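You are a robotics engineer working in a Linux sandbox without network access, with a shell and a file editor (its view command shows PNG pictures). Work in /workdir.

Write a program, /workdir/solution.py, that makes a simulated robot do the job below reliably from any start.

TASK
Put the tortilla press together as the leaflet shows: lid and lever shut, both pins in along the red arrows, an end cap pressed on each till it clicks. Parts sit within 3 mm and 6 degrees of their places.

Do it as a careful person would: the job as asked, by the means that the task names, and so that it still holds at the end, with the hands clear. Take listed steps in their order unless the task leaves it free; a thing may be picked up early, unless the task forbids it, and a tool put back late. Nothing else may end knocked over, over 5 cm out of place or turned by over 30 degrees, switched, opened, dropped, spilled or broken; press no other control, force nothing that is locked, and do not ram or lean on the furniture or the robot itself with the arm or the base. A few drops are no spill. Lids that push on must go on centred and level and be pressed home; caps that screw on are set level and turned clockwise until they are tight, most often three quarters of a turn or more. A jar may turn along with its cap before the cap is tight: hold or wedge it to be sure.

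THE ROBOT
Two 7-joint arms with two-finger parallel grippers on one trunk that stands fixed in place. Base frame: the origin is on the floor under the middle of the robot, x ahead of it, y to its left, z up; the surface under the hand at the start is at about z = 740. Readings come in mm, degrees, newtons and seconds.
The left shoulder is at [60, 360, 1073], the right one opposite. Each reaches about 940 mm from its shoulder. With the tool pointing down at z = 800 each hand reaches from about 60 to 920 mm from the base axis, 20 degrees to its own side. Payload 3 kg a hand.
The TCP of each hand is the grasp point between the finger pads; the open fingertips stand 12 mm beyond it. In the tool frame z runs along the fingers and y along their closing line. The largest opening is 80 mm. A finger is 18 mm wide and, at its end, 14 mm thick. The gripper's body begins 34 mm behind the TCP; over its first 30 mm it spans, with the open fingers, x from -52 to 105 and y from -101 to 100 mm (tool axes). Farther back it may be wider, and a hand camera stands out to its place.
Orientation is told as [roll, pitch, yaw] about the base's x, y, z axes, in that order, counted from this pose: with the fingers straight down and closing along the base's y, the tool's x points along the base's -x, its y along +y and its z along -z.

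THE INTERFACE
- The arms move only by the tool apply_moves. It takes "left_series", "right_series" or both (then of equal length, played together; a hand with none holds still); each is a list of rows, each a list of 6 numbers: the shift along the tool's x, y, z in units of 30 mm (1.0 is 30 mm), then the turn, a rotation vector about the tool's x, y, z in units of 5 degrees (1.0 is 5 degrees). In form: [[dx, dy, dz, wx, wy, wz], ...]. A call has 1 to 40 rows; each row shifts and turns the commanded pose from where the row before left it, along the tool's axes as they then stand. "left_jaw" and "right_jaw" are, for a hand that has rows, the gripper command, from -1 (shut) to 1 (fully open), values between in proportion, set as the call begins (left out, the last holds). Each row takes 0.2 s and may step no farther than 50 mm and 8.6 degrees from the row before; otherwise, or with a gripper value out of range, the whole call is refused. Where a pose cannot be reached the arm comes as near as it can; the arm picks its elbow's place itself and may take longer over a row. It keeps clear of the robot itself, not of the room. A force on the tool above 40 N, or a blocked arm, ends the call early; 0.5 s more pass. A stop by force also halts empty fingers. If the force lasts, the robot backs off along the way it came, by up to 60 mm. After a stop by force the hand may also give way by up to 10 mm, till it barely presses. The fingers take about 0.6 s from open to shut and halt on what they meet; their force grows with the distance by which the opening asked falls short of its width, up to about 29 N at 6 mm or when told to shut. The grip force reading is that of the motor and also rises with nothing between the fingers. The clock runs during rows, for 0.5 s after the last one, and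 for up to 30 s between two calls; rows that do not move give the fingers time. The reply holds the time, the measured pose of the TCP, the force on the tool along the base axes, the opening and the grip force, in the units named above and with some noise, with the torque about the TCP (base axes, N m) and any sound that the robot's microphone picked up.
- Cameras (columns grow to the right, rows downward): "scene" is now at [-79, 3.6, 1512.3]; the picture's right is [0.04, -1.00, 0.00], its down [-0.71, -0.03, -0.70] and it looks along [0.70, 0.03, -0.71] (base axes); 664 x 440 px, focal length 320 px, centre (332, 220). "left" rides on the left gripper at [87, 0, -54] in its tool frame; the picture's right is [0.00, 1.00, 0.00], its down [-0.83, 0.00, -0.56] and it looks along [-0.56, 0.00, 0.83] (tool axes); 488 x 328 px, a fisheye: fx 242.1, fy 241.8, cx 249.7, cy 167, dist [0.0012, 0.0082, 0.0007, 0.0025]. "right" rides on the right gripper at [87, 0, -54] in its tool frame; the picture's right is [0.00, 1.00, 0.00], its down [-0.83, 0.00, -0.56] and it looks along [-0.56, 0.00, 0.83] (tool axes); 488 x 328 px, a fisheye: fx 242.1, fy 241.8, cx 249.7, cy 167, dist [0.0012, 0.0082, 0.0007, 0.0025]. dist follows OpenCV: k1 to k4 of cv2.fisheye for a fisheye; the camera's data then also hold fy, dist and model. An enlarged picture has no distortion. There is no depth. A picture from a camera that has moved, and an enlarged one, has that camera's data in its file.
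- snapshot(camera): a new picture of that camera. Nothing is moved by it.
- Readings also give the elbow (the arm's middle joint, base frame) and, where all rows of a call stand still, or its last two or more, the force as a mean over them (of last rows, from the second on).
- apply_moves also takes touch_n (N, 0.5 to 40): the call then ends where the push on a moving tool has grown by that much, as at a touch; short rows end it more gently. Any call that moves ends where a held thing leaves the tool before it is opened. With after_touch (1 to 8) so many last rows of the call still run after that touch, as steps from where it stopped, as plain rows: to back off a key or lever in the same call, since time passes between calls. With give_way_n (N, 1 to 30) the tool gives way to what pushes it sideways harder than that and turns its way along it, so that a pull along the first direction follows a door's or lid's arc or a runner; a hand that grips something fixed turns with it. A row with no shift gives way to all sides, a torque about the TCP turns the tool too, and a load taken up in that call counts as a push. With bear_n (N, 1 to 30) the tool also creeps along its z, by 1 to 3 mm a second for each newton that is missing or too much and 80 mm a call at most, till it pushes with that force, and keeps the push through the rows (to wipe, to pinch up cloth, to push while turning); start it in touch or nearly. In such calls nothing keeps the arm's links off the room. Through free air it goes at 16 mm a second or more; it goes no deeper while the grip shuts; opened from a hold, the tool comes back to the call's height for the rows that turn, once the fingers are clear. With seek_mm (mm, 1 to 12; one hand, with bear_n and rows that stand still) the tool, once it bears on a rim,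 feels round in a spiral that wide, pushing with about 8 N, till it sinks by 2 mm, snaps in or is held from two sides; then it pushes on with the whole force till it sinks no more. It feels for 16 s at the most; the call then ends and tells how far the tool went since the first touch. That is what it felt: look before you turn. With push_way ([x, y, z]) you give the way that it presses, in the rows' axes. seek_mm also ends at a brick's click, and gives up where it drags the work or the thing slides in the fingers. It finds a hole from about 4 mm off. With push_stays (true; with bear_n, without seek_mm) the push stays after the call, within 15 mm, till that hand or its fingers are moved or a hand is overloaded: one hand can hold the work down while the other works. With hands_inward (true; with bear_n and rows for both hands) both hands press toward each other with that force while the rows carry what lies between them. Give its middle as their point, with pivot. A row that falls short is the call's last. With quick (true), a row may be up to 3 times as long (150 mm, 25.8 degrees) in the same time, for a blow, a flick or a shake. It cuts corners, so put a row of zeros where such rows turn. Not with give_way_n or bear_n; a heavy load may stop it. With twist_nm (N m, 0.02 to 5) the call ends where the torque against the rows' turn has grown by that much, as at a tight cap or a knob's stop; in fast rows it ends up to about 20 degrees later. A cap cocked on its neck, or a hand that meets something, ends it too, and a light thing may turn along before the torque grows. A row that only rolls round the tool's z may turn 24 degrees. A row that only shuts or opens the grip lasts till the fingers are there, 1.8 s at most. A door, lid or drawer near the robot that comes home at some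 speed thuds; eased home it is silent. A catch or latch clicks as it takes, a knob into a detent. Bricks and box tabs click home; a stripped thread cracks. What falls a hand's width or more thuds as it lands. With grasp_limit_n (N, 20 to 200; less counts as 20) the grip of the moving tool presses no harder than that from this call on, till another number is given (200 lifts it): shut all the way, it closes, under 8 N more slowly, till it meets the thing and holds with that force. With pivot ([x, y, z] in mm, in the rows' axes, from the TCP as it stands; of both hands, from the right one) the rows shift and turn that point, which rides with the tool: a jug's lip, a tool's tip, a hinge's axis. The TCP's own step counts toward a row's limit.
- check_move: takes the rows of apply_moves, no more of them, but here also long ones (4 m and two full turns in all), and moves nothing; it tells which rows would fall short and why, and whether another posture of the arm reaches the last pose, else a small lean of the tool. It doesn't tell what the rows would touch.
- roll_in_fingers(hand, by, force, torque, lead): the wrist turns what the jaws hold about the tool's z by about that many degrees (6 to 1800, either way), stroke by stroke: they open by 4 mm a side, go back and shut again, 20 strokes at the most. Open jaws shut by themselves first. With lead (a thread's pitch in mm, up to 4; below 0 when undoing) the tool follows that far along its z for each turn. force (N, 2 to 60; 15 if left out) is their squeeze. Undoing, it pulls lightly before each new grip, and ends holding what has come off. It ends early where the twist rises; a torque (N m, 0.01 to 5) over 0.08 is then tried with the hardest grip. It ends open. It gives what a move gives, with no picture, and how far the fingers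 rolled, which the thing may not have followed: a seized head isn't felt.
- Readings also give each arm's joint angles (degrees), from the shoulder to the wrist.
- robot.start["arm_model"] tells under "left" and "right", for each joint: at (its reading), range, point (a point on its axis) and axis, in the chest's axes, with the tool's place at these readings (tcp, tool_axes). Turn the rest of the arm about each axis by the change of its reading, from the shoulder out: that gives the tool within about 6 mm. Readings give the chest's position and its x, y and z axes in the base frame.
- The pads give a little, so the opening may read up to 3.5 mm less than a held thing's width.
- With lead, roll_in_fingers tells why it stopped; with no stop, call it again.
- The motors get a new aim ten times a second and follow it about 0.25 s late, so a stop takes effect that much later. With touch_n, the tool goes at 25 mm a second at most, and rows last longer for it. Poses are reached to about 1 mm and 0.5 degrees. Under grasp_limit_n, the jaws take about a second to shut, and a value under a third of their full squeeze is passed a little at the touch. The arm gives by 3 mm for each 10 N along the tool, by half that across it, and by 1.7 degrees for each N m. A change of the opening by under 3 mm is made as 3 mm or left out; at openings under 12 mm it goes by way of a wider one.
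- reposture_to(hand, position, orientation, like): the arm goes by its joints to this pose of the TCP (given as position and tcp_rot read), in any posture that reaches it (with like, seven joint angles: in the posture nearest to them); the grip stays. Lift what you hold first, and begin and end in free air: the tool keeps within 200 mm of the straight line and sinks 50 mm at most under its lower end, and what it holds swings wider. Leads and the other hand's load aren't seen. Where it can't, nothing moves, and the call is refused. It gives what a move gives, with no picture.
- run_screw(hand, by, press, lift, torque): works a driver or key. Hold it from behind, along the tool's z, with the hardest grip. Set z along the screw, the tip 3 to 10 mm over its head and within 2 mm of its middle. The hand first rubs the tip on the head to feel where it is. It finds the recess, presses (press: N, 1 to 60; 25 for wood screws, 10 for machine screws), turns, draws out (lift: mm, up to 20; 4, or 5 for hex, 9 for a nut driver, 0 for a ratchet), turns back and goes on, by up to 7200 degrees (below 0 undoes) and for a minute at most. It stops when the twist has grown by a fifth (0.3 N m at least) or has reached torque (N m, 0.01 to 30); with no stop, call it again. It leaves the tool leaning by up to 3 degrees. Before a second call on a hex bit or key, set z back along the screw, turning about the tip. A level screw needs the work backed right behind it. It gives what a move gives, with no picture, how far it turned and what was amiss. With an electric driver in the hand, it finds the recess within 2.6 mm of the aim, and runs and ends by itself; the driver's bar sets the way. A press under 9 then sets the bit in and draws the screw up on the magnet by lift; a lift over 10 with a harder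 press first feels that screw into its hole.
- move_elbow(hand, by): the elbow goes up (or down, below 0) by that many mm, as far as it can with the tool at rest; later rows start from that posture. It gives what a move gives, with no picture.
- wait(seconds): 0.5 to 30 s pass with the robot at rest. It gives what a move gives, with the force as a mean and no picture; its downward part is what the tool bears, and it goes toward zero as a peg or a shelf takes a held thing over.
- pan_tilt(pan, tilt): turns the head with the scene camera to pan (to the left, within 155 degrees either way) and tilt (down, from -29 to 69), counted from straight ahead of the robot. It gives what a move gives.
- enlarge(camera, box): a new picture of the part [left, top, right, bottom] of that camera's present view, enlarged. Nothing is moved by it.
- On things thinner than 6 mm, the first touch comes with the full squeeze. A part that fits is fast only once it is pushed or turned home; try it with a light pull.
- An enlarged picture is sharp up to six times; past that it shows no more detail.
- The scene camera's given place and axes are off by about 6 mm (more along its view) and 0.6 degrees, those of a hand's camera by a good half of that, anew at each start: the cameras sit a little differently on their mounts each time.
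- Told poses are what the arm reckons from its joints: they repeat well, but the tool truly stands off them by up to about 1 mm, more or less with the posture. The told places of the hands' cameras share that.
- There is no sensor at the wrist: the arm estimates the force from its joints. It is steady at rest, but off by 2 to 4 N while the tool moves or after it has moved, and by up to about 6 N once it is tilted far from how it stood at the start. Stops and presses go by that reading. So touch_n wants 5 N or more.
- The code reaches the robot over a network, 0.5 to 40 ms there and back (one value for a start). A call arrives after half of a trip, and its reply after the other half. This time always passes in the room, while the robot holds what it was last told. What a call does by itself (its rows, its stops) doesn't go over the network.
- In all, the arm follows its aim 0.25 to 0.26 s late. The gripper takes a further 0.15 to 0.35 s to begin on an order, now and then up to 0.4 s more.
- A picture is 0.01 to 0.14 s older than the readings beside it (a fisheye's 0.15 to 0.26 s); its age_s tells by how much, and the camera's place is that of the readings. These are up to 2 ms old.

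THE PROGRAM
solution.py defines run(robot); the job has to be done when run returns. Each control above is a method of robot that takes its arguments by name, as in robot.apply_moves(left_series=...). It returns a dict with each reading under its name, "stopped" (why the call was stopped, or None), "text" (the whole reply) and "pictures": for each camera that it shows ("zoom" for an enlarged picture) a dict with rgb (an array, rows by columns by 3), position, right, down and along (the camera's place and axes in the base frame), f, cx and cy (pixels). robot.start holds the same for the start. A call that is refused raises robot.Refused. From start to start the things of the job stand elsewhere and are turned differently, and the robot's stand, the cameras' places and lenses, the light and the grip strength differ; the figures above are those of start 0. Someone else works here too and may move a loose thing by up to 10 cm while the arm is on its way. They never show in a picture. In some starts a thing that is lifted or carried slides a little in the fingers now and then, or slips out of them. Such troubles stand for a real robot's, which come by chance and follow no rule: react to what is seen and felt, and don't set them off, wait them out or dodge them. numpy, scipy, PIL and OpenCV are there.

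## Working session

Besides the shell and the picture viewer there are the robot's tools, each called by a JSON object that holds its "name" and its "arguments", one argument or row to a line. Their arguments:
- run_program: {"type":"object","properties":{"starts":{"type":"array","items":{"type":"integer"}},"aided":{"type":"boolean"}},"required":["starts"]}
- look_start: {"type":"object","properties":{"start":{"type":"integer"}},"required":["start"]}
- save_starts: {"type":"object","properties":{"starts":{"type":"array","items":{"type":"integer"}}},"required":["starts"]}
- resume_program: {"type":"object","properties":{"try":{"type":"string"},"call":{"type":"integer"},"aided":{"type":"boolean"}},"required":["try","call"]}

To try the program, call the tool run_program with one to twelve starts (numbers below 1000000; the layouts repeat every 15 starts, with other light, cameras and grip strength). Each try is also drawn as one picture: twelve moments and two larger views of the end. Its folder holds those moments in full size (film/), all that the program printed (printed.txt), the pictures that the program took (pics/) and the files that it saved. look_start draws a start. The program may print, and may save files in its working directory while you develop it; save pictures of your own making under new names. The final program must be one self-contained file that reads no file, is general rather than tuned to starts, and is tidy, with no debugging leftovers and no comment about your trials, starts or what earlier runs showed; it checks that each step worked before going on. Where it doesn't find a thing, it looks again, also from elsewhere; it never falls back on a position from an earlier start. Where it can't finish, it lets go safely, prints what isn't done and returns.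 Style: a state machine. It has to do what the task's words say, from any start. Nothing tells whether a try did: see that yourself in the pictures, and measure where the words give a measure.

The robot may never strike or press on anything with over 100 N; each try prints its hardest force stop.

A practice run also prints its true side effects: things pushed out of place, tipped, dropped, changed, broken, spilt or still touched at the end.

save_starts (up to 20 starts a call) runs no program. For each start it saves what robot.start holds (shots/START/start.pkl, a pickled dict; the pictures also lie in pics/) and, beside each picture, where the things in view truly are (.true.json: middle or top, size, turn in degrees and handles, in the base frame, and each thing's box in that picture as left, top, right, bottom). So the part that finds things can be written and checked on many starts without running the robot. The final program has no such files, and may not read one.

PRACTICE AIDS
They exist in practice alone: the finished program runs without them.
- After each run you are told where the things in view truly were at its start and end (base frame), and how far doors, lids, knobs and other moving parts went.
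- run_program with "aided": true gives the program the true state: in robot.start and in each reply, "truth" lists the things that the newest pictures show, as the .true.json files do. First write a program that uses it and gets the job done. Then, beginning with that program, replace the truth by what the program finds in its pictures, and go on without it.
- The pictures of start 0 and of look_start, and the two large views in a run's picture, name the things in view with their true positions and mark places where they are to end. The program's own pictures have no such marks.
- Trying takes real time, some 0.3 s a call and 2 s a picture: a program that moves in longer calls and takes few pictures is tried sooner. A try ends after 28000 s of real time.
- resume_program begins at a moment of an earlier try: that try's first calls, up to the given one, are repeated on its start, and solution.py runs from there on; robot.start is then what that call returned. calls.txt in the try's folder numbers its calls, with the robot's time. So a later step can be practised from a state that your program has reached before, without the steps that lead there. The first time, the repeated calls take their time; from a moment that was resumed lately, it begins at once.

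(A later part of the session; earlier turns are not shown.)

View /workdir/v/a.png

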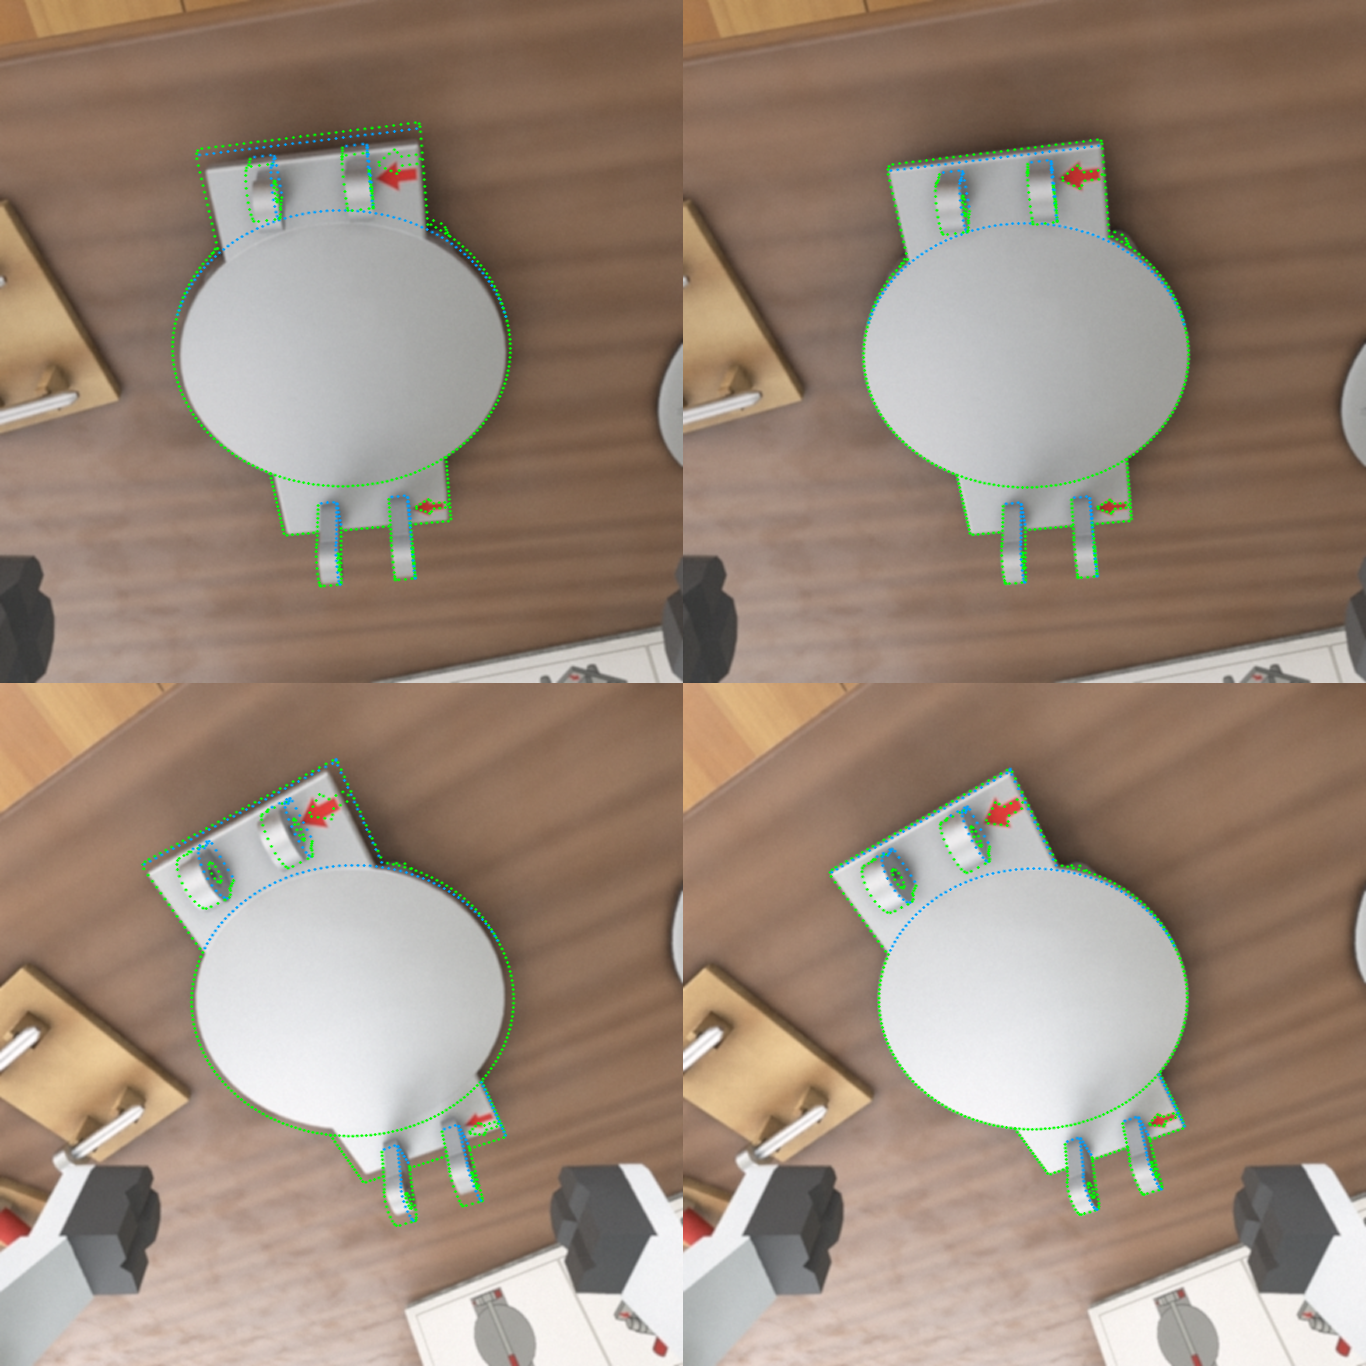

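```bash
cd /workdir && wc -l src/*.py && cat src/00_head.py src/10_geom.py
```

```text
    10 src/00_head.py
    95 src/10_geom.py
   229 src/20_shapes.py
   284 src/30_vision.py
   319 src/40_world.py
   235 src/50_arm.py
   231 src/60_plan.py
   348 src/70_skills.py
   356 src/80_job.py
  2107 total
import copy
import functools
import itertools
import math

import cv2
import numpy as np
from scipy.spatial import ConvexHull
from scipy.spatial.transform import Rotation

# ---------------------------------------------------------------- geometry

EX, EY, EZ = np.eye(3)
DOWN = np.diag([-1.0, 1.0, -1.0])       # tool axes with the fingers straight down


def unit(v):
    v = np.asarray(v, float)
    return v / np.maximum(np.linalg.norm(v, axis=-1, keepdims=True), 1e-12)


def norm(v):
    return float(np.linalg.norm(v))


def wrap(angle):
    return (angle + 180.0) % 360.0 - 180.0


def turn(vector):
    """Rotation matrix of a rotation vector in degrees."""
    return cv2.Rodrigues(np.radians(np.asarray(vector, float)))[0]


def turn_vector(R):
    return np.degrees(Rotation.from_matrix(R).as_rotvec())


def rx(angle):
    return turn(EX * angle)


def ry(angle):
    return turn(EY * angle)


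def rz(angle):
    return turn(EZ * angle)


def angle_between(a, b):
    return math.degrees(math.acos(np.clip(unit(a) @ unit(b), -1, 1)))


def heading(v):
    return math.degrees(math.atan2(v[1], v[0]))


class Pose:
    """A rigid transform; `a @ b` chains two, `a(points)` maps points."""

    def __init__(self, p=(0, 0, 0), R=None):
        self.p = np.array(p, float)
        self.R = np.eye(3) if R is None else np.array(R, float)

    def __matmul__(self, other):
        return Pose(self.R @ other.p + self.p, self.R @ other.R)

    def __call__(self, points):
        return np.asarray(points, float) @ self.R.T + self.p

    def __repr__(self):
        angles = Rotation.from_matrix(self.R).as_euler("xyz", degrees=True)
        return "(%.1f, %.1f, %.1f | %.1f, %.1f, %.1f)" % (*self.p, *angles)

    @property
    def inv(self):
        return Pose(-self.R.T @ self.p, self.R.T)

    @property
    def yaw(self):
        return heading(self.R[:, 1]) - 90.0

    def shifted(self, by):
        return Pose(self.p + by, self.R)

    def nudged(self, step):
        """Shifted by step[:3] (mm) and turned about its origin by step[3:] (degrees), in the outer axes."""
        return Pose(self.p + step[:3], turn(step[3:]) @ self.R)

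    def gap(self, other):
        """Distance (mm) and angle (degrees) to another pose."""
        return norm(other.p - self.p), norm(turn_vector(self.R.T @ other.R))

    def toward(self, other, part):
        return Pose(self.p + part * (other.p - self.p), self.R @ turn(part * turn_vector(self.R.T @ other.R)))


def frame_along(z, x_hint=EX):
    """Axes with the given z, and x as near to the hint as can be."""
    z = unit(z)
    if abs(z @ unit(x_hint)) > 0.99:
        x_hint = EY if abs(z[1]) < 0.7 else EZ
    y = unit(np.cross(z, x_hint))
    return np.column_stack([np.cross(y, z), y, z])
```

```bash
cd /workdir && cat src/30_vision.py
```

```text
# ---------------------------------------------------------------- vision

class Camera:
    """How far a camera truly sits from where it is said to be."""

    def __init__(self, shift, tilt):
        self.pose = Pose()
        self.slack = np.repeat([shift, tilt], 3)


def told_pose(picture):
    u, _, vt = np.linalg.svd(np.column_stack([picture["right"], picture["down"], picture["along"]]))
    return Pose(picture["position"], u @ vt)


def stitched(tiles):
    """One picture out of several enlargements that were taken from the same place."""
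    f = float(np.median([tile["f"] for tile in tiles]))
    spans = np.array([(np.array([[0, 0], tile["rgb"].shape[1::-1]]) - [tile["cx"], tile["cy"]]) * f / tile["f"]
                      for tile in tiles])
    centre = -spans[:, 0].min(0)
    size = tuple(int(n) for n in spans[:, 1].max(0) + centre)
    total = np.zeros((size[1], size[0], 4), np.float32)
    for tile, span in zip(tiles, spans):
        rows, columns = (np.minimum(np.arange(n), np.arange(n)[::-1]) + 0.01 for n in tile["rgb"].shape[:2])
        weight = np.outer(rows, columns)[..., None]
        scale = f / tile["f"]
        shift = span[0] + centre + (scale - 1) / 2
        total += cv2.warpAffine(np.dstack([tile["rgb"] * weight, weight]).astype(np.float32),
                                np.array([[scale, 0, shift[0]], [0, scale, shift[1]]]), size)
    covered = total[..., 3] > 0
    rgb = total[..., :3] / np.maximum(total[..., 3:], 1e-9)
    rgb[~covered] = np.median(rgb[covered], axis=0)
    return dict(tiles[0], rgb=rgb.round().astype(np.uint8), f=f, cx=centre[0], cy=centre[1])


class View:
    """An undistorted picture; `hands` lists the (shape, pose) of grippers that may hide things in it."""

    def __init__(self, picture, camera, hands=()):
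        self.rgb, self.camera, self.hands = picture["rgb"], camera, list(hands)
        self.told = told_pose(picture)
        self.f, self.centre = picture["f"], np.array([picture["cx"], picture["cy"]]) - 0.5
        self.size = np.array(self.rgb.shape[1::-1])
        self.image = cv2.GaussianBlur(np.log(self.rgb.astype(np.float32) + 25), (0, 0), 1.0)

    @property
    def pose(self):
        return self.told @ self.camera.pose

    def redness(self):
        excess = self.image[..., 0] - self.image[..., 1:].max(2)
        return np.clip((excess - 0.38) / 0.2, 0, 1)

    def reds(self):
        """This view with no edges but those round what is red."""
        view = copy.copy(self)
        view.image = np.dstack([self.redness / 2] * 2)
        return view

    def project(self, points):
        seen = self.pose.inv(points)
        return self.centre + self.f * seen[:, :2] / np.maximum(seen[:, 2:], 1.0)

    def shows(self, points, blockers=()):
        pixels = self.project(points)
        shown = ((pixels > 3) & (pixels < self.size - 4)).all(1)
        eye = self.pose.p
        for shape, pose in [*blockers, *self.hands]:
            rays, middle = unit(points - eye), pose(shape.middle) - eye
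            near = np.flatnonzero(shown & (np.linalg.norm(np.cross(rays, middle), axis=1) < shape.radius))
            if len(near):
                shown[near] = ~shape.hides(pose.inv(points[near]), pose.inv(eye))
        return shown

    def sample(self, image, pixels):
        pixels = pixels.astype(np.float32)
        return cv2.remap(image, pixels[..., 0], pixels[..., 1], cv2.INTER_LINEAR, borderMode=cv2.BORDER_REPLICATE)

    def edges_near(self, pixels, normals, reach):
        """Offset and sharpness (0 to 1) of the three clearest edges within `reach` pixels along each normal."""
        offsets = np.arange(-reach - 2, reach + 3)
        lines = pixels[:, None] + offsets[:, None] * normals[:, None]
        beside = 2 * normals[:, None, ::-1] * [1, -1]
        colours = sum(self.sample(self.image, lines + k * beside) for k in (-1, 0, 1)) / 3
        slope = np.linalg.norm(colours[:, 2:] - colours[:, :-2], axis=2) / 2
        before, here, after = slope[:, :-2], slope[:, 1:-1], slope[:, 2:]
        peaks = np.where((here > before) & (here >= after), here, 0)
        fraction = np.clip(0.5 * (before - after) / np.minimum(before - 2 * here + after, -1e-9), -0.5, 0.5)
        best = np.argsort(-peaks, axis=1)[:, :3]
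        strength = np.take_along_axis(peaks, best, 1) ** 2
        return offsets[2:-2][best] + np.take_along_axis(fraction, best, 1), strength / (strength + 0.04 ** 2)

    def colour_fit(self, shape, pose, blockers, if_hidden):
        """How far (0 to 1) the picture is red where a shape is."""
        skin, red = shape.skin
        points = pose(skin[red])
        points = points[self.shows(points, blockers)]
        if len(points) <= 0.3 * red.sum():
            return if_hidden if red.any() else 1.0
        return min(1.0, self.sample(self.redness, self.project(points)[None]).mean() / 0.5)

    def shows_hole(self, centre, axis, radius):
        """Whether a round face is clearly darker in its middle than at its rim."""
        inner, rim = (self.sample(self.image, self.project(circle(centre, axis, share * radius))[None])[..., 0]
                      for share in (0.33, 0.8))
        return np.median(rim) - np.percentile(inner, 20) > 0.22

    def unexplained(self, known):
        """A mask of the picture: 0 on the known (shape, pose) pairs, 1 elsewhere."""
        mask = np.ones(self.rgb.shape[:2], np.float32)
        for shape, pose in known:
            for solid in shape.solids:
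                if self.pose.inv(pose(solid.corners))[:, 2].min() > 10:
                    cv2.fillConvexPoly(mask, cv2.convexHull(self.project(pose(solid.corners)).astype(np.int32)), 0)
        return cv2.erode(mask, np.ones((5, 5)))

    def plan_maps(self, corner, cells, cell, z, mask):
        """The plane at height z seen from above: eight maps of edges by their direction, then one of red."""
        fine = cell / 2
        to_camera = self.pose.inv
        lens = np.array([[self.f, 0, self.centre[0]], [0, self.f, self.centre[1]], [0, 0, 1]])
        warp = lens @ np.column_stack([fine * to_camera.R[:, :2], to_camera([*corner, z])])
        step = fine * self.f / max(to_camera([*(corner + cells * fine), z])[2], 30.0)
        image = cv2.GaussianBlur(self.image, (0, 0), 0.4 * step) if step > 1.5 else self.image
        plan, red, mask = (cv2.warpPerspective(source, warp, tuple(int(n) for n in 2 * cells), borderMode=border,
                                               flags=cv2.INTER_LINEAR | cv2.WARP_INVERSE_MAP)
                           for source, border in ((image, cv2.BORDER_REPLICATE), (self.redness, cv2.BORDER_CONSTANT),
                                                  (mask, cv2.BORDER_CONSTANT)))
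        gx, gy = (cv2.Sobel(plan, -1, *order, scale=1 / 8) for order in ((1, 0), (0, 1)))
        cosine, sine = (gx * gx - gy * gy).sum(2), (2 * gx * gy).sum(2)
        power = np.hypot(cosine, sine) + 1e-9
        sharpness = mask * power / (power + 0.05 ** 2)
        maps = []
        for angle in np.arange(8) * np.pi / 4:
            agreement = np.maximum((cosine * math.cos(angle) + sine * math.sin(angle)) / power, 0)
            maps.append(cv2.blur(cv2.dilate(sharpness * agreement ** 2, np.ones((3, 3))), (3, 3))[::2, ::2])
        maps = [maps[k] - 0.4 * maps[k - 4] for k in range(8)]
        return maps + [np.ascontiguousarray((red * mask)[::2, ::2])]


def likeness(view, shape, lies, middle, half, cell, known):
    """For each lie, a map of how well the view shows the shape at the places within `half` cells of `middle`."""
    border = math.ceil((shape.radius + norm(shape.middle) + 30) / cell)
    corner = middle[:2] - (half + border) * cell
    wide, high = 2 * half + 1
    eye = view.pose.p
    mask = view.unexplained([*known, *view.hands])
    maps = functools.lru_cache(maxsize=None)(lambda z: view.plan_maps(corner, 2 * (half + border) + 1, cell, z, mask))
    skin, red = shape.skin
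    reds = skin[red][np.linspace(0, red.sum() - 1, 24).astype(int)] if red.any() else skin[:0]
    for lie in lies:
        pose = Pose([*middle[:2], lie.p[2]], lie.R)
        points, ways, weights = shape.outline(pose.inv(eye))
        order = np.searchsorted(np.cumsum(weights), (np.arange(64) + 0.5) / 64 * weights.sum())
        points, ways = pose(points[order]), ways[order] @ pose.R.T
        sights = (points - eye) / (points - eye)[:, 2:]
        ways = ways - ways[:, 2:] * sights
        kinds = np.round(np.arctan2(ways[:, 0], -ways[:, 1]) * 8 / np.pi).astype(int) % 8
        points, kinds = np.vstack([points, pose(reds)]), np.r_[kinds, np.full(len(reds), 8)]
        levels = np.round(points[:, 2] / (8 * cell)) * 8 * cell
        points = eye + (points - eye) * ((levels - eye[2]) / (points[:, 2] - eye[2]))[:, None]
        places = np.clip(np.round((points[:, :2] - middle[:2]) / cell).astype(int) + border, 0, 2 * border)
        score = np.zeros((high, wide), np.float32)
        for level, kind, (i, j) in zip(levels, kinds, places):
            score += maps(level)[kind][j:j + high, i:i + wide]
        yield score / len(kinds)


def search(views, shape, lies, middle, reach, cell, known=(), count=3):
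    """The likeliest poses of a shape, best first.

    Each lie gives a height and an orientation; it is tried at all places within `reach` (x, y) of `middle`.
    """
    half = np.ceil(np.broadcast_to(reach, 2) / cell).astype(int)
    best, which = np.full(2 * half[::-1] + 1, -1, np.float32), np.zeros(2 * half[::-1] + 1, int)
    for index, scores in enumerate(zip(*(likeness(view, shape, lies, middle, half, cell, known) for view in views))):
        score = sum(scores) / len(views)
        which[score > best] = index
        best = np.maximum(best, score)
    found = []
    apart = max(1, round(0.25 * shape.radius / cell))
    for _ in range(count):
        j, i = np.unravel_index(np.argmax(best), best.shape)
        if best[j, i] <= 0:
            break
        lie = lies[which[j, i]]
        found.append((float(best[j, i]), Pose([*(middle[:2] + ([i, j] - half) * cell), lie.p[2]], lie.R)))
        best[max(0, j - apart):j + apart + 1, max(0, i - apart):i + apart + 1] = -1
    return found


class Guess:
    """A shape at a pose; `slack` tells how far it may be from the expected one, in mm and degrees along its axes."""

    def __init__(self, shape, pose, slack, views=None, expected=None, focus=(0, math.inf)):
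        self.shape, self.pose, self.slack, self.views = shape, pose, np.array(slack, float), views
        self.expected = expected or pose
        self.focus = focus      # centre and radius of the piece of the shape that counts
        self.support = 0.0      # the share of its visible outline that lies on edges of the pictures
        self.shown = 0.0        # the length of that outline in mm
        self.score = 0.0        # how sure it is that the thing is there


class Match:
    """The outline of a guess in a view, and the edges of the picture near it; lengths are in mm."""

    def __init__(self, view, guess, blockers, reach):
        self.view, self.guess = view, guess
        camera = view.pose
        points, ways, weights = guess.shape.outline(guess.pose.inv(camera.p))
        counted = np.linalg.norm(points - guess.focus[0], axis=1) < guess.focus[1]
        points, ways = guess.pose(points), ways @ guess.pose.R.T
        self.normals = np.cross(unit(points - camera.p), ways)
        shown = counted & view.shows(points, blockers) & (np.linalg.norm(self.normals, axis=1) > 0.3)
        self.points, self.normals, self.weights = points[shown], unit(self.normals[shown]), weights[shown]
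        if shown.any():
            pixels = view.project(self.points)
            across = unit((view.project(self.points + 0.1 * ways[shown]) - pixels)[:, ::-1] * [1, -1])
            rate = ((view.project(self.points + 0.1 * self.normals) - pixels) * across).sum(1)[:, None] / 0.1
            self.pixel = float(np.median(1 / np.abs(rate)))
            self.reach = max(reach, 2.5 * self.pixel)
            offsets, self.sharpness = view.edges_near(pixels, across, math.ceil(self.reach / self.pixel))
            self.offsets = offsets / rate

    def leverage(self, frame):
        """How the outline moves along its normals as the frame shifts and turns along its own axes."""
        turning = np.radians(np.cross(self.points - frame.p, self.normals))
        return np.hstack([self.normals @ frame.R, turning @ frame.R])

    def pull(self, moved, width):
        """Where each point is drawn to and how firmly, once the outline has moved that far."""
        shares = self.sharpness * np.exp(-0.5 * ((self.offsets - moved[:, None]) / width) ** 2)
        total = shares.sum(1)
        return (shares * self.offsets).sum(1) / (total + 1e-9), self.weights * total / (total + 0.15)

    def support(self):
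        tolerance = 0.45 + 0.9 * self.pixel
        return self.weights @ (self.sharpness * np.exp(-0.5 * (self.offsets / tolerance) ** 2)).max(1)


def fit(views, guesses, blockers=(), cameras=(), reaches=(6, 4, 2.5, 1.5, 1)):
    """Moves the guesses, and the listed cameras, till the outlines lie on the edges in the views."""
    bodies = [*guesses, *cameras]
    starts = [guess.expected for guess in guesses] + [camera.pose for camera in cameras]
    columns = {body: slice(6 * k, 6 * k + 6) for k, body in enumerate(bodies)}
    stiffness = 1 / np.concatenate([body.slack for body in bodies]) ** 2

    def matches(reach):
        every = (Match(view, guess, [*blockers, *((g.shape, g.pose) for g in guesses
                                                  if g is not guess and view in (g.views or views))], reach)
                 for guess in guesses for view in guess.views or views)
        return [match for match in every if len(match.points)]

    for reach in reaches:
        found = matches(reach)
        slopes = [np.zeros((len(match.points), len(stiffness))) for match in found]
        for match, slope in zip(found, slopes):
            slope[:, columns[match.guess]] = match.leverage(match.guess.pose)
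            if match.view.camera in columns:
                slope[:, columns[match.view.camera]] = -match.leverage(match.view.pose)
        strain = np.concatenate([np.r_[(start.inv @ body.pose).p, turn_vector(start.R.T @ body.pose.R)]
                                 for start, body in zip(starts, bodies)])
        step = np.zeros(len(stiffness))
        for share in (0.5, 0.4, 0.33, 0.33):
            matrix, force = np.diag(stiffness), -stiffness * strain
            for match, slope in zip(found, slopes):
                goal, weights = match.pull(slope @ step, share * match.reach)
                weights = weights / (0.4 ** 2 + match.pixel ** 2 + (0.2 * match.reach) ** 2)
                matrix = matrix + slope.T @ (weights[:, None] * slope)
                force = force + slope.T @ (weights * goal)
            step = np.linalg.solve(matrix, force)
        for body in bodies:
            body.pose = body.pose @ Pose(step[columns[body]][:3], turn(step[columns[body]][3:]))
    found = matches(reaches[-1])
    for guess in guesses:
        own = [match for match in found if match.guess is guess]
        weight = sum(match.weights.sum() for match in own)
        guess.shown = weight * guess.shape.spacing
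        guess.support = sum(match.support() for match in own) / max(weight, 1e-9)
```

```bash
cd /workdir && cat src/40_world.py
```

```text
# ---------------------------------------------------------------- the things and where they are

TABLE_Z = 740.0


class Grip:
    """The tool in a thing's axes: closing along x, its camera toward `way` * y, its fingers pitched toward +y.

    With a `side` the same grip is turned about the thing's y; the thing is then laid down with that side up.
    """

    def __init__(self, y, z, way, width, opening, pitch=0, side=0, frame=Pose(), laid=Pose()):
        self.pose = rolled(Pose(), side) @ frame @ Pose([0, y, z], rx(pitch) @ frame_along(-EZ, way * EY))
        self.laid = rolled(laid, -side)
        self.width, self.opening = width, opening


def rolled(pose, roll):
    return pose @ Pose(R=ry(roll))


def stands(pose):
    return abs(pose.R[2, 1]) > 0.7


def both_ways(*angles):
    return (0, *(side * angle for angle in angles for side in (1, -1)))


PITCHES = both_ways(10, 20, 30)
SIDES = (0, 90, 180, 270)
HANDLE = Pose(HANDLE_START, frame_along(np.cross(EX, HANDLE_WAY)))


def spine_grips(places, ways=(1, -1)):
    return [Grip(y, 27, way, 14, 40, pitch) for pitch in PITCHES for way in ways for y in places]


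def bar_grips(places, ways=(-1, 1), sides=(0,), pitches=PITCHES):
    return [Grip(y, 7, way, 14, 28, pitch, side) for pitch in pitches for way in ways for y in places for side in sides]


def handle_grips():
    return [Grip(y, z, way, 16, 26, pitch, 0, rolled(HANDLE, roll + side), rolled(Pose(), -side))
            for z in (4, 8) for roll in both_ways(15, 30, 34) for pitch in both_ways(15) for way in (1, -1)
            for y in (20, 40, 60) for side in SIDES]


def toppling_grips():
    """On a cap that stands on its end; it is put down so far tilted that it falls on its side."""
    return [Grip(-8.5, 4.6, -1, 17, 32, 55, side, laid=Pose(3 * EZ, rx(-30))) for side in range(0, 360, 30)]


def ear_grips(hole):
    return [Grip(hole[1], hole[2] + 5, way, 48, 80, pitch) for pitch in PITCHES for way in (1, -1)]


def centring_grips(aside):
    """On the lever and the lid's spine at once."""
    return [Grip(0, 55, way, 14, 34, pitch, frame=Pose(aside * EX)) for pitch in PITCHES for way in (1, -1)]


class Kind:
    """What is known beforehand about a sort of thing: how it is searched for, and how it is gripped."""

    def __init__(self, name, shape, cell, yaws, lie=Pose(), twins=(), slack=(6, 6, 0.2, 0.03, 0.03, 5), enough=0.45,
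                 sure=0.0, leans=(), nudges=(), grips=(), spare_grips=(), rolls=(0,), rises=(0,)):
        self.name, self.shape, self.cell, self.yaws = name, shape, cell, yaws
        self.lie = lie                      # its pose at yaw 0 when it rests on a level face
        self.twins = [Pose(), *twins]       # turns that leave it looking much the same
        self.nudges = nudges                # and small moves that do
        self.slack = np.array(slack, float)
        self.enough, self.sure = enough, sure       # scores from which a find counts, and from which it ends the search
        self.leans = leans                  # turns at which a long part may rest on other things
        self.grips = grips                  # by which it is fitted with the camera on the hinge, best first
        self.spare_grips = spare_grips      # by which it is only brought within reach
        self.rolls = rolls                  # turns about its y by which a grip may differ
        self.rises = rises                  # and mm by which it may be higher

    def poses(self, height, lie=None):
        lie = lie or self.lie
        return [Pose(lie.p + height * EZ, rz(yaw) @ lie.R) for yaw in self.yaws]

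    def leaning_poses(self, headings, heights):
        """Its poses at all leans, with the lowest corner at those heights over the table."""
        return [Pose((TABLE_Z + height - (self.shape.corners @ lean[2]).min()) * EZ, rz(yaw) @ lean)
                for lean in self.leans for yaw in headings for height in heights]


def yaws(step, low=0, high=360):
    return np.arange(low, high, step)


HALF_TURN = Pose(R=rz(180))
ON_PIN_REST, ON_CAP_REST = Pose(30 * EZ), Pose(29 * EZ)

TABLE_KIND = Kind("table", TABLE, 8, yaws(1, -1, 2), slack=(20, 20, 0.1, 0.01, 0.01, 0.5), enough=0.15)
LEAFLET_KIND = Kind("leaflet", LEAFLET, 6, yaws(3, -45, 46), slack=(10, 10, 0.2, 0.03, 0.03, 3), enough=0.2)
BASE_KIND = Kind("base", BASE, 4, yaws(5), twins=[HALF_TURN], enough=0.4)
LID_KIND = Kind("lid", LID, 4, yaws(6), twins=[HALF_TURN], slack=(6, 6, 1.5, 1, 1, 5), sure=0.72,
                leans=[rx(pitch) @ ry(roll) for pitch, roll in itertools.product(both_ways(7, 14, 21), repeat=2)],
                grips=spine_grips([40, 25, 55], [1]), spare_grips=spine_grips([12, -45, 70]))
LEVER_KIND = Kind("lever", LEVER, 3, yaws(4), Pose(14 * EZ), [rolled(Pose(), side) for side in SIDES[1:]],
                  slack=(6, 6, 6, 4, 4, 4), sure=0.66, nudges=[Pose(by * EY) for by in (-10, -5, 5, 10)],
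                  leans=[rx(pitch) @ ry(side) for pitch in both_ways(4, 8, 12, 16, 20) for side in SIDES],
                  grips=bar_grips([55, 45, 65, 35], [-1]),
                  spare_grips=bar_grips([85, 55, 115, 25], sides=SIDES) + handle_grips(),
                  rolls=both_ways(5, 10), rises=(0, 2, 4))
PIN_KIND = Kind("pin", PIN, 1.5, yaws(6), Pose(9 * EZ, rx(-5)), slack=(3, 3, 1.5, 2, 0.1, 6),
                nudges=[Pose(4 * EY), Pose(-4 * EY), Pose(R=rz(4)), Pose(R=rz(-4))],
                grips=[Grip(0, 3, -1, 17, 36)],
                spare_grips=[Grip(0, 3, way, 17, 36, pitch) for pitch in PITCHES for way in (-1, 1)],
                rolls=both_ways(5, 10, 15, 20, 25), rises=(0, 1.5))
CAP_KIND = Kind("cap", CAP, 1.5, yaws(15, 90, 270), Pose(9 * EZ), [Pose(R=rx(-90))], slack=(3, 3, 1.5, 2, 0.1, 15),
                grips=[Grip(-7.5, 10, 1, 17, 30, 35), Grip(-5, 10, -1, 17, 30, 25)],
                spare_grips=[Grip(0, 7, way, 17, 32, pitch) for pitch in PITCHES for way in (-1, 1)] + toppling_grips(),
                rolls=both_ways(5, 10, 15), rises=(0, 1))
PIN_REST_KIND = Kind("pin rest", PIN_REST, 3, yaws(5, 0, 180), twins=[HALF_TURN], enough=0.35)
CAP_REST_KIND = Kind("cap rest", CAP_REST, 3, yaws(5, 0, 180), enough=0.35)
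LEVER_REST_KIND = Kind("lever rest", LEVER_REST, 3, yaws(4, 0, 180), twins=[HALF_TURN], enough=0.35)


class Step:
    """A part, its seat on the base, and the way out of that seat to where the part is free."""

    def __init__(self, name, kind, seat, out, sides, hole):
        self.name, self.kind, self.seat, self.out, self.sides, self.hole = name, kind, seat, out, sides, hole
        self.small = kind in (PIN_KIND, CAP_KIND)
        self.rolls = kind.rolls if self.small else (0,)

    def offsets(self, seen):
        """How far a part at that pose in the base's axes is out and aside (mm) and turned (degrees), at the hinge."""
        point = self.seat.p if self.small else self.hole
        off = seen(self.seat.inv(point)) - point
        out = off @ unit(self.out)
        angle = angle_between(seen.R[:, 1], self.seat.R[:, 1]) if self.small else self.seat.gap(seen)[1]
        return out, norm(off - out * unit(self.out)), angle


def hinge_steps(name, kind, seat, sides, hole):
    return [Step(name, kind, seat, 28 * EZ, sides, hole),
            Step("pin of the " + name, PIN_KIND, Pose(hole + 30 * EX, rz(90)), 68 * EX, ["right"], hole),
            Step("cap of the " + name, CAP_KIND, Pose(hole - 32.5 * EX, rz(-90)), -19 * EX, ["left"], hole)]


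STEPS = (hinge_steps("lid", LID_KIND, Pose(PLATE_TOP * EZ), ["left", "right"], LOW_BORE)
         + hinge_steps("lever", LEVER_KIND, Pose(TALL_BORE), ["right", "left"], TALL_BORE))
BACKING = Grip(-19.3, 6, -1, 0, 0, 25)      # shut fingertips against the head of a pin
PRESSING = Grip(-22.3, 5, 1, 0, 0, 35)      # and against the end of a cap


@functools.lru_cache(maxsize=None)
def press_shape(done):
    """The base with the parts of that many steps on it."""
    return press_shape(done - 1).joined(STEPS[done - 1].kind.shape, STEPS[done - 1].seat) if done else BASE


class Thing:
    def __init__(self, kind, pose=None):
        self.kind, self.name, self.shape = kind, kind.name, kind.shape
        self.pose = pose        # None while it is not found, or in a hand

    @property
    def body(self):
        return self.shape, self.pose

    @property
    def middle(self):
        return self.pose(self.shape.middle)


def clearance(shape, pose, bodies, limit=30.0):
    """The least distance, up to `limit`, between a shape at a pose and some (shape, pose) pairs."""
    least = limit
    middle, inverse = pose(shape.middle), pose.inv
    for other, where in bodies:
        if norm(where(other.middle) - middle) < shape.radius + other.radius + least:
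            points = (inverse @ where)(other.skin[0])
            near = ((points > shape.low - least) & (points < shape.high + least)).all(1)
            if near.any():
                least = min(least, shape.distances(points[near]).min())
    return least


class World:
    def __init__(self):
        self.table, self.leaflet, self.base = Thing(TABLE_KIND), Thing(LEAFLET_KIND), Thing(BASE_KIND)
        self.pin_rest, self.cap_rest = Thing(PIN_REST_KIND), Thing(CAP_REST_KIND)
        self.rests = [Thing(LEVER_REST_KIND), self.pin_rest, self.cap_rest]
        self.loose = [Thing(step.kind) for step in STEPS]       # the parts that are not on the press yet

    @property
    def done(self):
        return len(STEPS) - len(self.loose)

    @property
    def things(self):
        return sorted([self.base, self.leaflet, *self.loose, *self.rests],
                      key=lambda thing: (thing.kind in (PIN_KIND, CAP_KIND), thing in self.rests))

    def parts(self, kind, base=None):
        """The loose parts of a kind that have been found, the nearest to the base first."""
        found = [thing for thing in self.loose if thing.kind is kind and thing.pose]
        return sorted(found, key=lambda thing: norm(thing.middle - (base or self.base.pose).p))

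    def used_up(self, index, base):
        """The loose parts that are taken for the steps up to that one."""
        kinds = [step.kind for step in STEPS[self.done:index + 1]]
        return [thing for kind in set(kinds) for thing in self.parts(kind, base)[:kinds.count(kind)]]

    def bodies(self, *left_out):
        return [thing.body for thing in self.things if thing.pose and thing not in left_out]

    def seated(self):
        return [(step.kind.shape, self.base.pose @ step.seat) for step in STEPS[:self.done]]

    def count_in(self, thing):
        """Makes a part that is seated a piece of the press."""
        self.loose.remove(thing)
        self.base.shape = press_shape(self.done)

    def count_out(self):
        """Takes the last step back, so that it is checked again; gives its part."""
        step = STEPS[self.done - 1]
        self.loose.append(Thing(step.kind, self.base.pose @ step.seat))
        self.base.shape = press_shape(self.done)
        return self.loose[-1]

    def inside(self, points):
        """How far some points stay inside the table's front and side edges."""
        x, y, _ = self.table.pose.inv(np.atleast_2d(points)).T
        return min(x.min(), 600 - np.abs(y).max())

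    def haunts(self, thing):
        """Where a thing may be, the likeliest first: pairs of its poses there and some areas as (middle, reach)."""
        kind = thing.kind
        if thing is self.table:
            return self.nearby(thing, 30) if thing.pose else [(kind.poses(TABLE_Z), [(np.array([570, 100]), (170, 300))])]
        corner = self.table.pose.p[:2]
        if thing is self.leaflet:
            return [(kind.poses(TABLE_Z), [(corner + [480, 0], (250, 500))])]
        top = [(corner + [290, y], (290, 200)) for y in (-400, 0, 400)]
        haunts = [(kind.poses(TABLE_Z), top)]
        for rest, sort, lie in ((self.pin_rest, PIN_KIND, ON_PIN_REST), (self.cap_rest, CAP_KIND, ON_CAP_REST)):
            if kind is sort and rest.pose:
                haunts.insert(0, (kind.poses(TABLE_Z, lie), [(rest.middle, 55)]))
        if self.base.pose and thing in self.loose:
            haunts.append((kind.poses(TABLE_Z + PLATE_TOP) + kind.poses(TABLE_Z + 48), [(self.base.middle, 130)]))
        if kind.leans:
            haunts.append((kind.leaning_poses(yaws(6), (0, 28)), top))
        return haunts

    def nearby(self, thing, reach):
        """The haunts of a thing that has been seen, but only roughly."""
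        kind, pose = thing.kind, thing.pose
        turns = np.array(both_ways(*(kind.yaws[1:7] - kind.yaws[0])))
        axes = np.eye(3) if stands(pose) else pose.R
        haunts = [([Pose(pose.p, rz(yaw) @ axes) for yaw in turns], [(pose.p, reach)])]
        if kind.leans:
            haunts.append((kind.leaning_poses(pose.yaw + turns, range(0, 49, 6)), [(pose.p, 2 * reach)]))
        return haunts

    def rate(self, thing, pose, views, others, reaches=(6, 4, 2.5, 1.5, 1), slack=None, expected=None):
        """Fits a thing from that pose on; the guess gets a score, 0 where the thing cannot be there."""
        guess = Guess(thing.shape, pose, thing.kind.slack if slack is None else slack, expected=expected)
        fit(views, [guess], others, reaches=reaches)
        whole = thing.shape.outline(guess.pose.inv(views[0].pose.p))[2].sum() * thing.shape.spacing
        guess.score = guess.support * min(1.0, guess.shown / (0.3 * whole))
        return guess

    def refine(self, thing, pose, views, others):
        """The best fit of a thing from that pose on and from some beside it."""
        return max((self.rate(thing, pose @ nudge, views, others, (4, 2.5, 1.5, 1))
                    for nudge in (Pose(), *thing.kind.nudges)), key=lambda guess: guess.score)

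    def sighting(self, thing, views, lies, areas, left_out, doubts):
        """The best fit of a thing in one haunt, if it is good enough."""
        kind, others, heights = thing.kind, self.bodies(thing, *left_out), [lie.p[2] for lie in lies]
        under = self.rests * (thing not in self.rests) + [self.base] * bool(max(heights) > TABLE_Z + 25)
        known = self.bodies(thing, *left_out, *under)
        searched = views if np.ptp(heights) else views[:1]
        hits = sorted((hit for area in areas for hit in search(searched, thing.shape, lies, *area, kind.cell, known)),
                      key=lambda hit: -hit[0])
        rated = []
        for (alike, pose), twin in itertools.product(hits[:4], kind.twins):
            if alike > 0.7 * hits[0][0]:
                guess = self.rate(thing, pose @ twin, views, others, (1.5 * kind.cell + 2,) * len(views) + (4, 2.5, 1.5))
                guess = self.refine(thing, guess.pose, views, others) if len(views) > 1 else guess
                if thing in self.loose:
                    guess.score *= views[0].colour_fit(thing.shape, guess.pose, others, 0.5)
                guess.score -= sum(0.15 if guess.pose.gap(place)[0] < 15 else 0.05 for sort, place in doubts if sort is kind)
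                rated.append((alike + guess.score - 0.05 * stands(guess.pose), guess))
        return next((guess for _, guess in sorted(rated, key=lambda pair: -pair[0])
                     if guess.score > kind.enough and self.may_be(thing, guess.pose, left_out)), None)

    def find(self, thing, views, haunts, left_out=(), doubts=()):
        """Searches for a thing till it is sure of it, and tells whether it was found.

        `doubts` lists the (kind, pose) of earlier finds that a closer look did not bear out.
        """
        best = None
        for lies, areas in haunts:
            guess = self.sighting(thing, views, lies, areas, left_out, doubts)
            if guess and (best is None or guess.score > best.score):
                best = guess
            if best and best.score > thing.kind.sure:
                break
        if best:
            thing.pose = best.pose
        return best is not None

    def may_be(self, thing, pose, left_out):
        """Whether a thing at that pose would be on the table, and not deep in another."""
        if thing is self.table:
            return True
        depth = -clearance(thing.shape, pose, self.bodies(thing, *left_out, *self.rests))
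        return self.inside(pose(thing.shape.middle)) > 0 and depth < (5 if thing.kind in (PIN_KIND, CAP_KIND) else 9)
```

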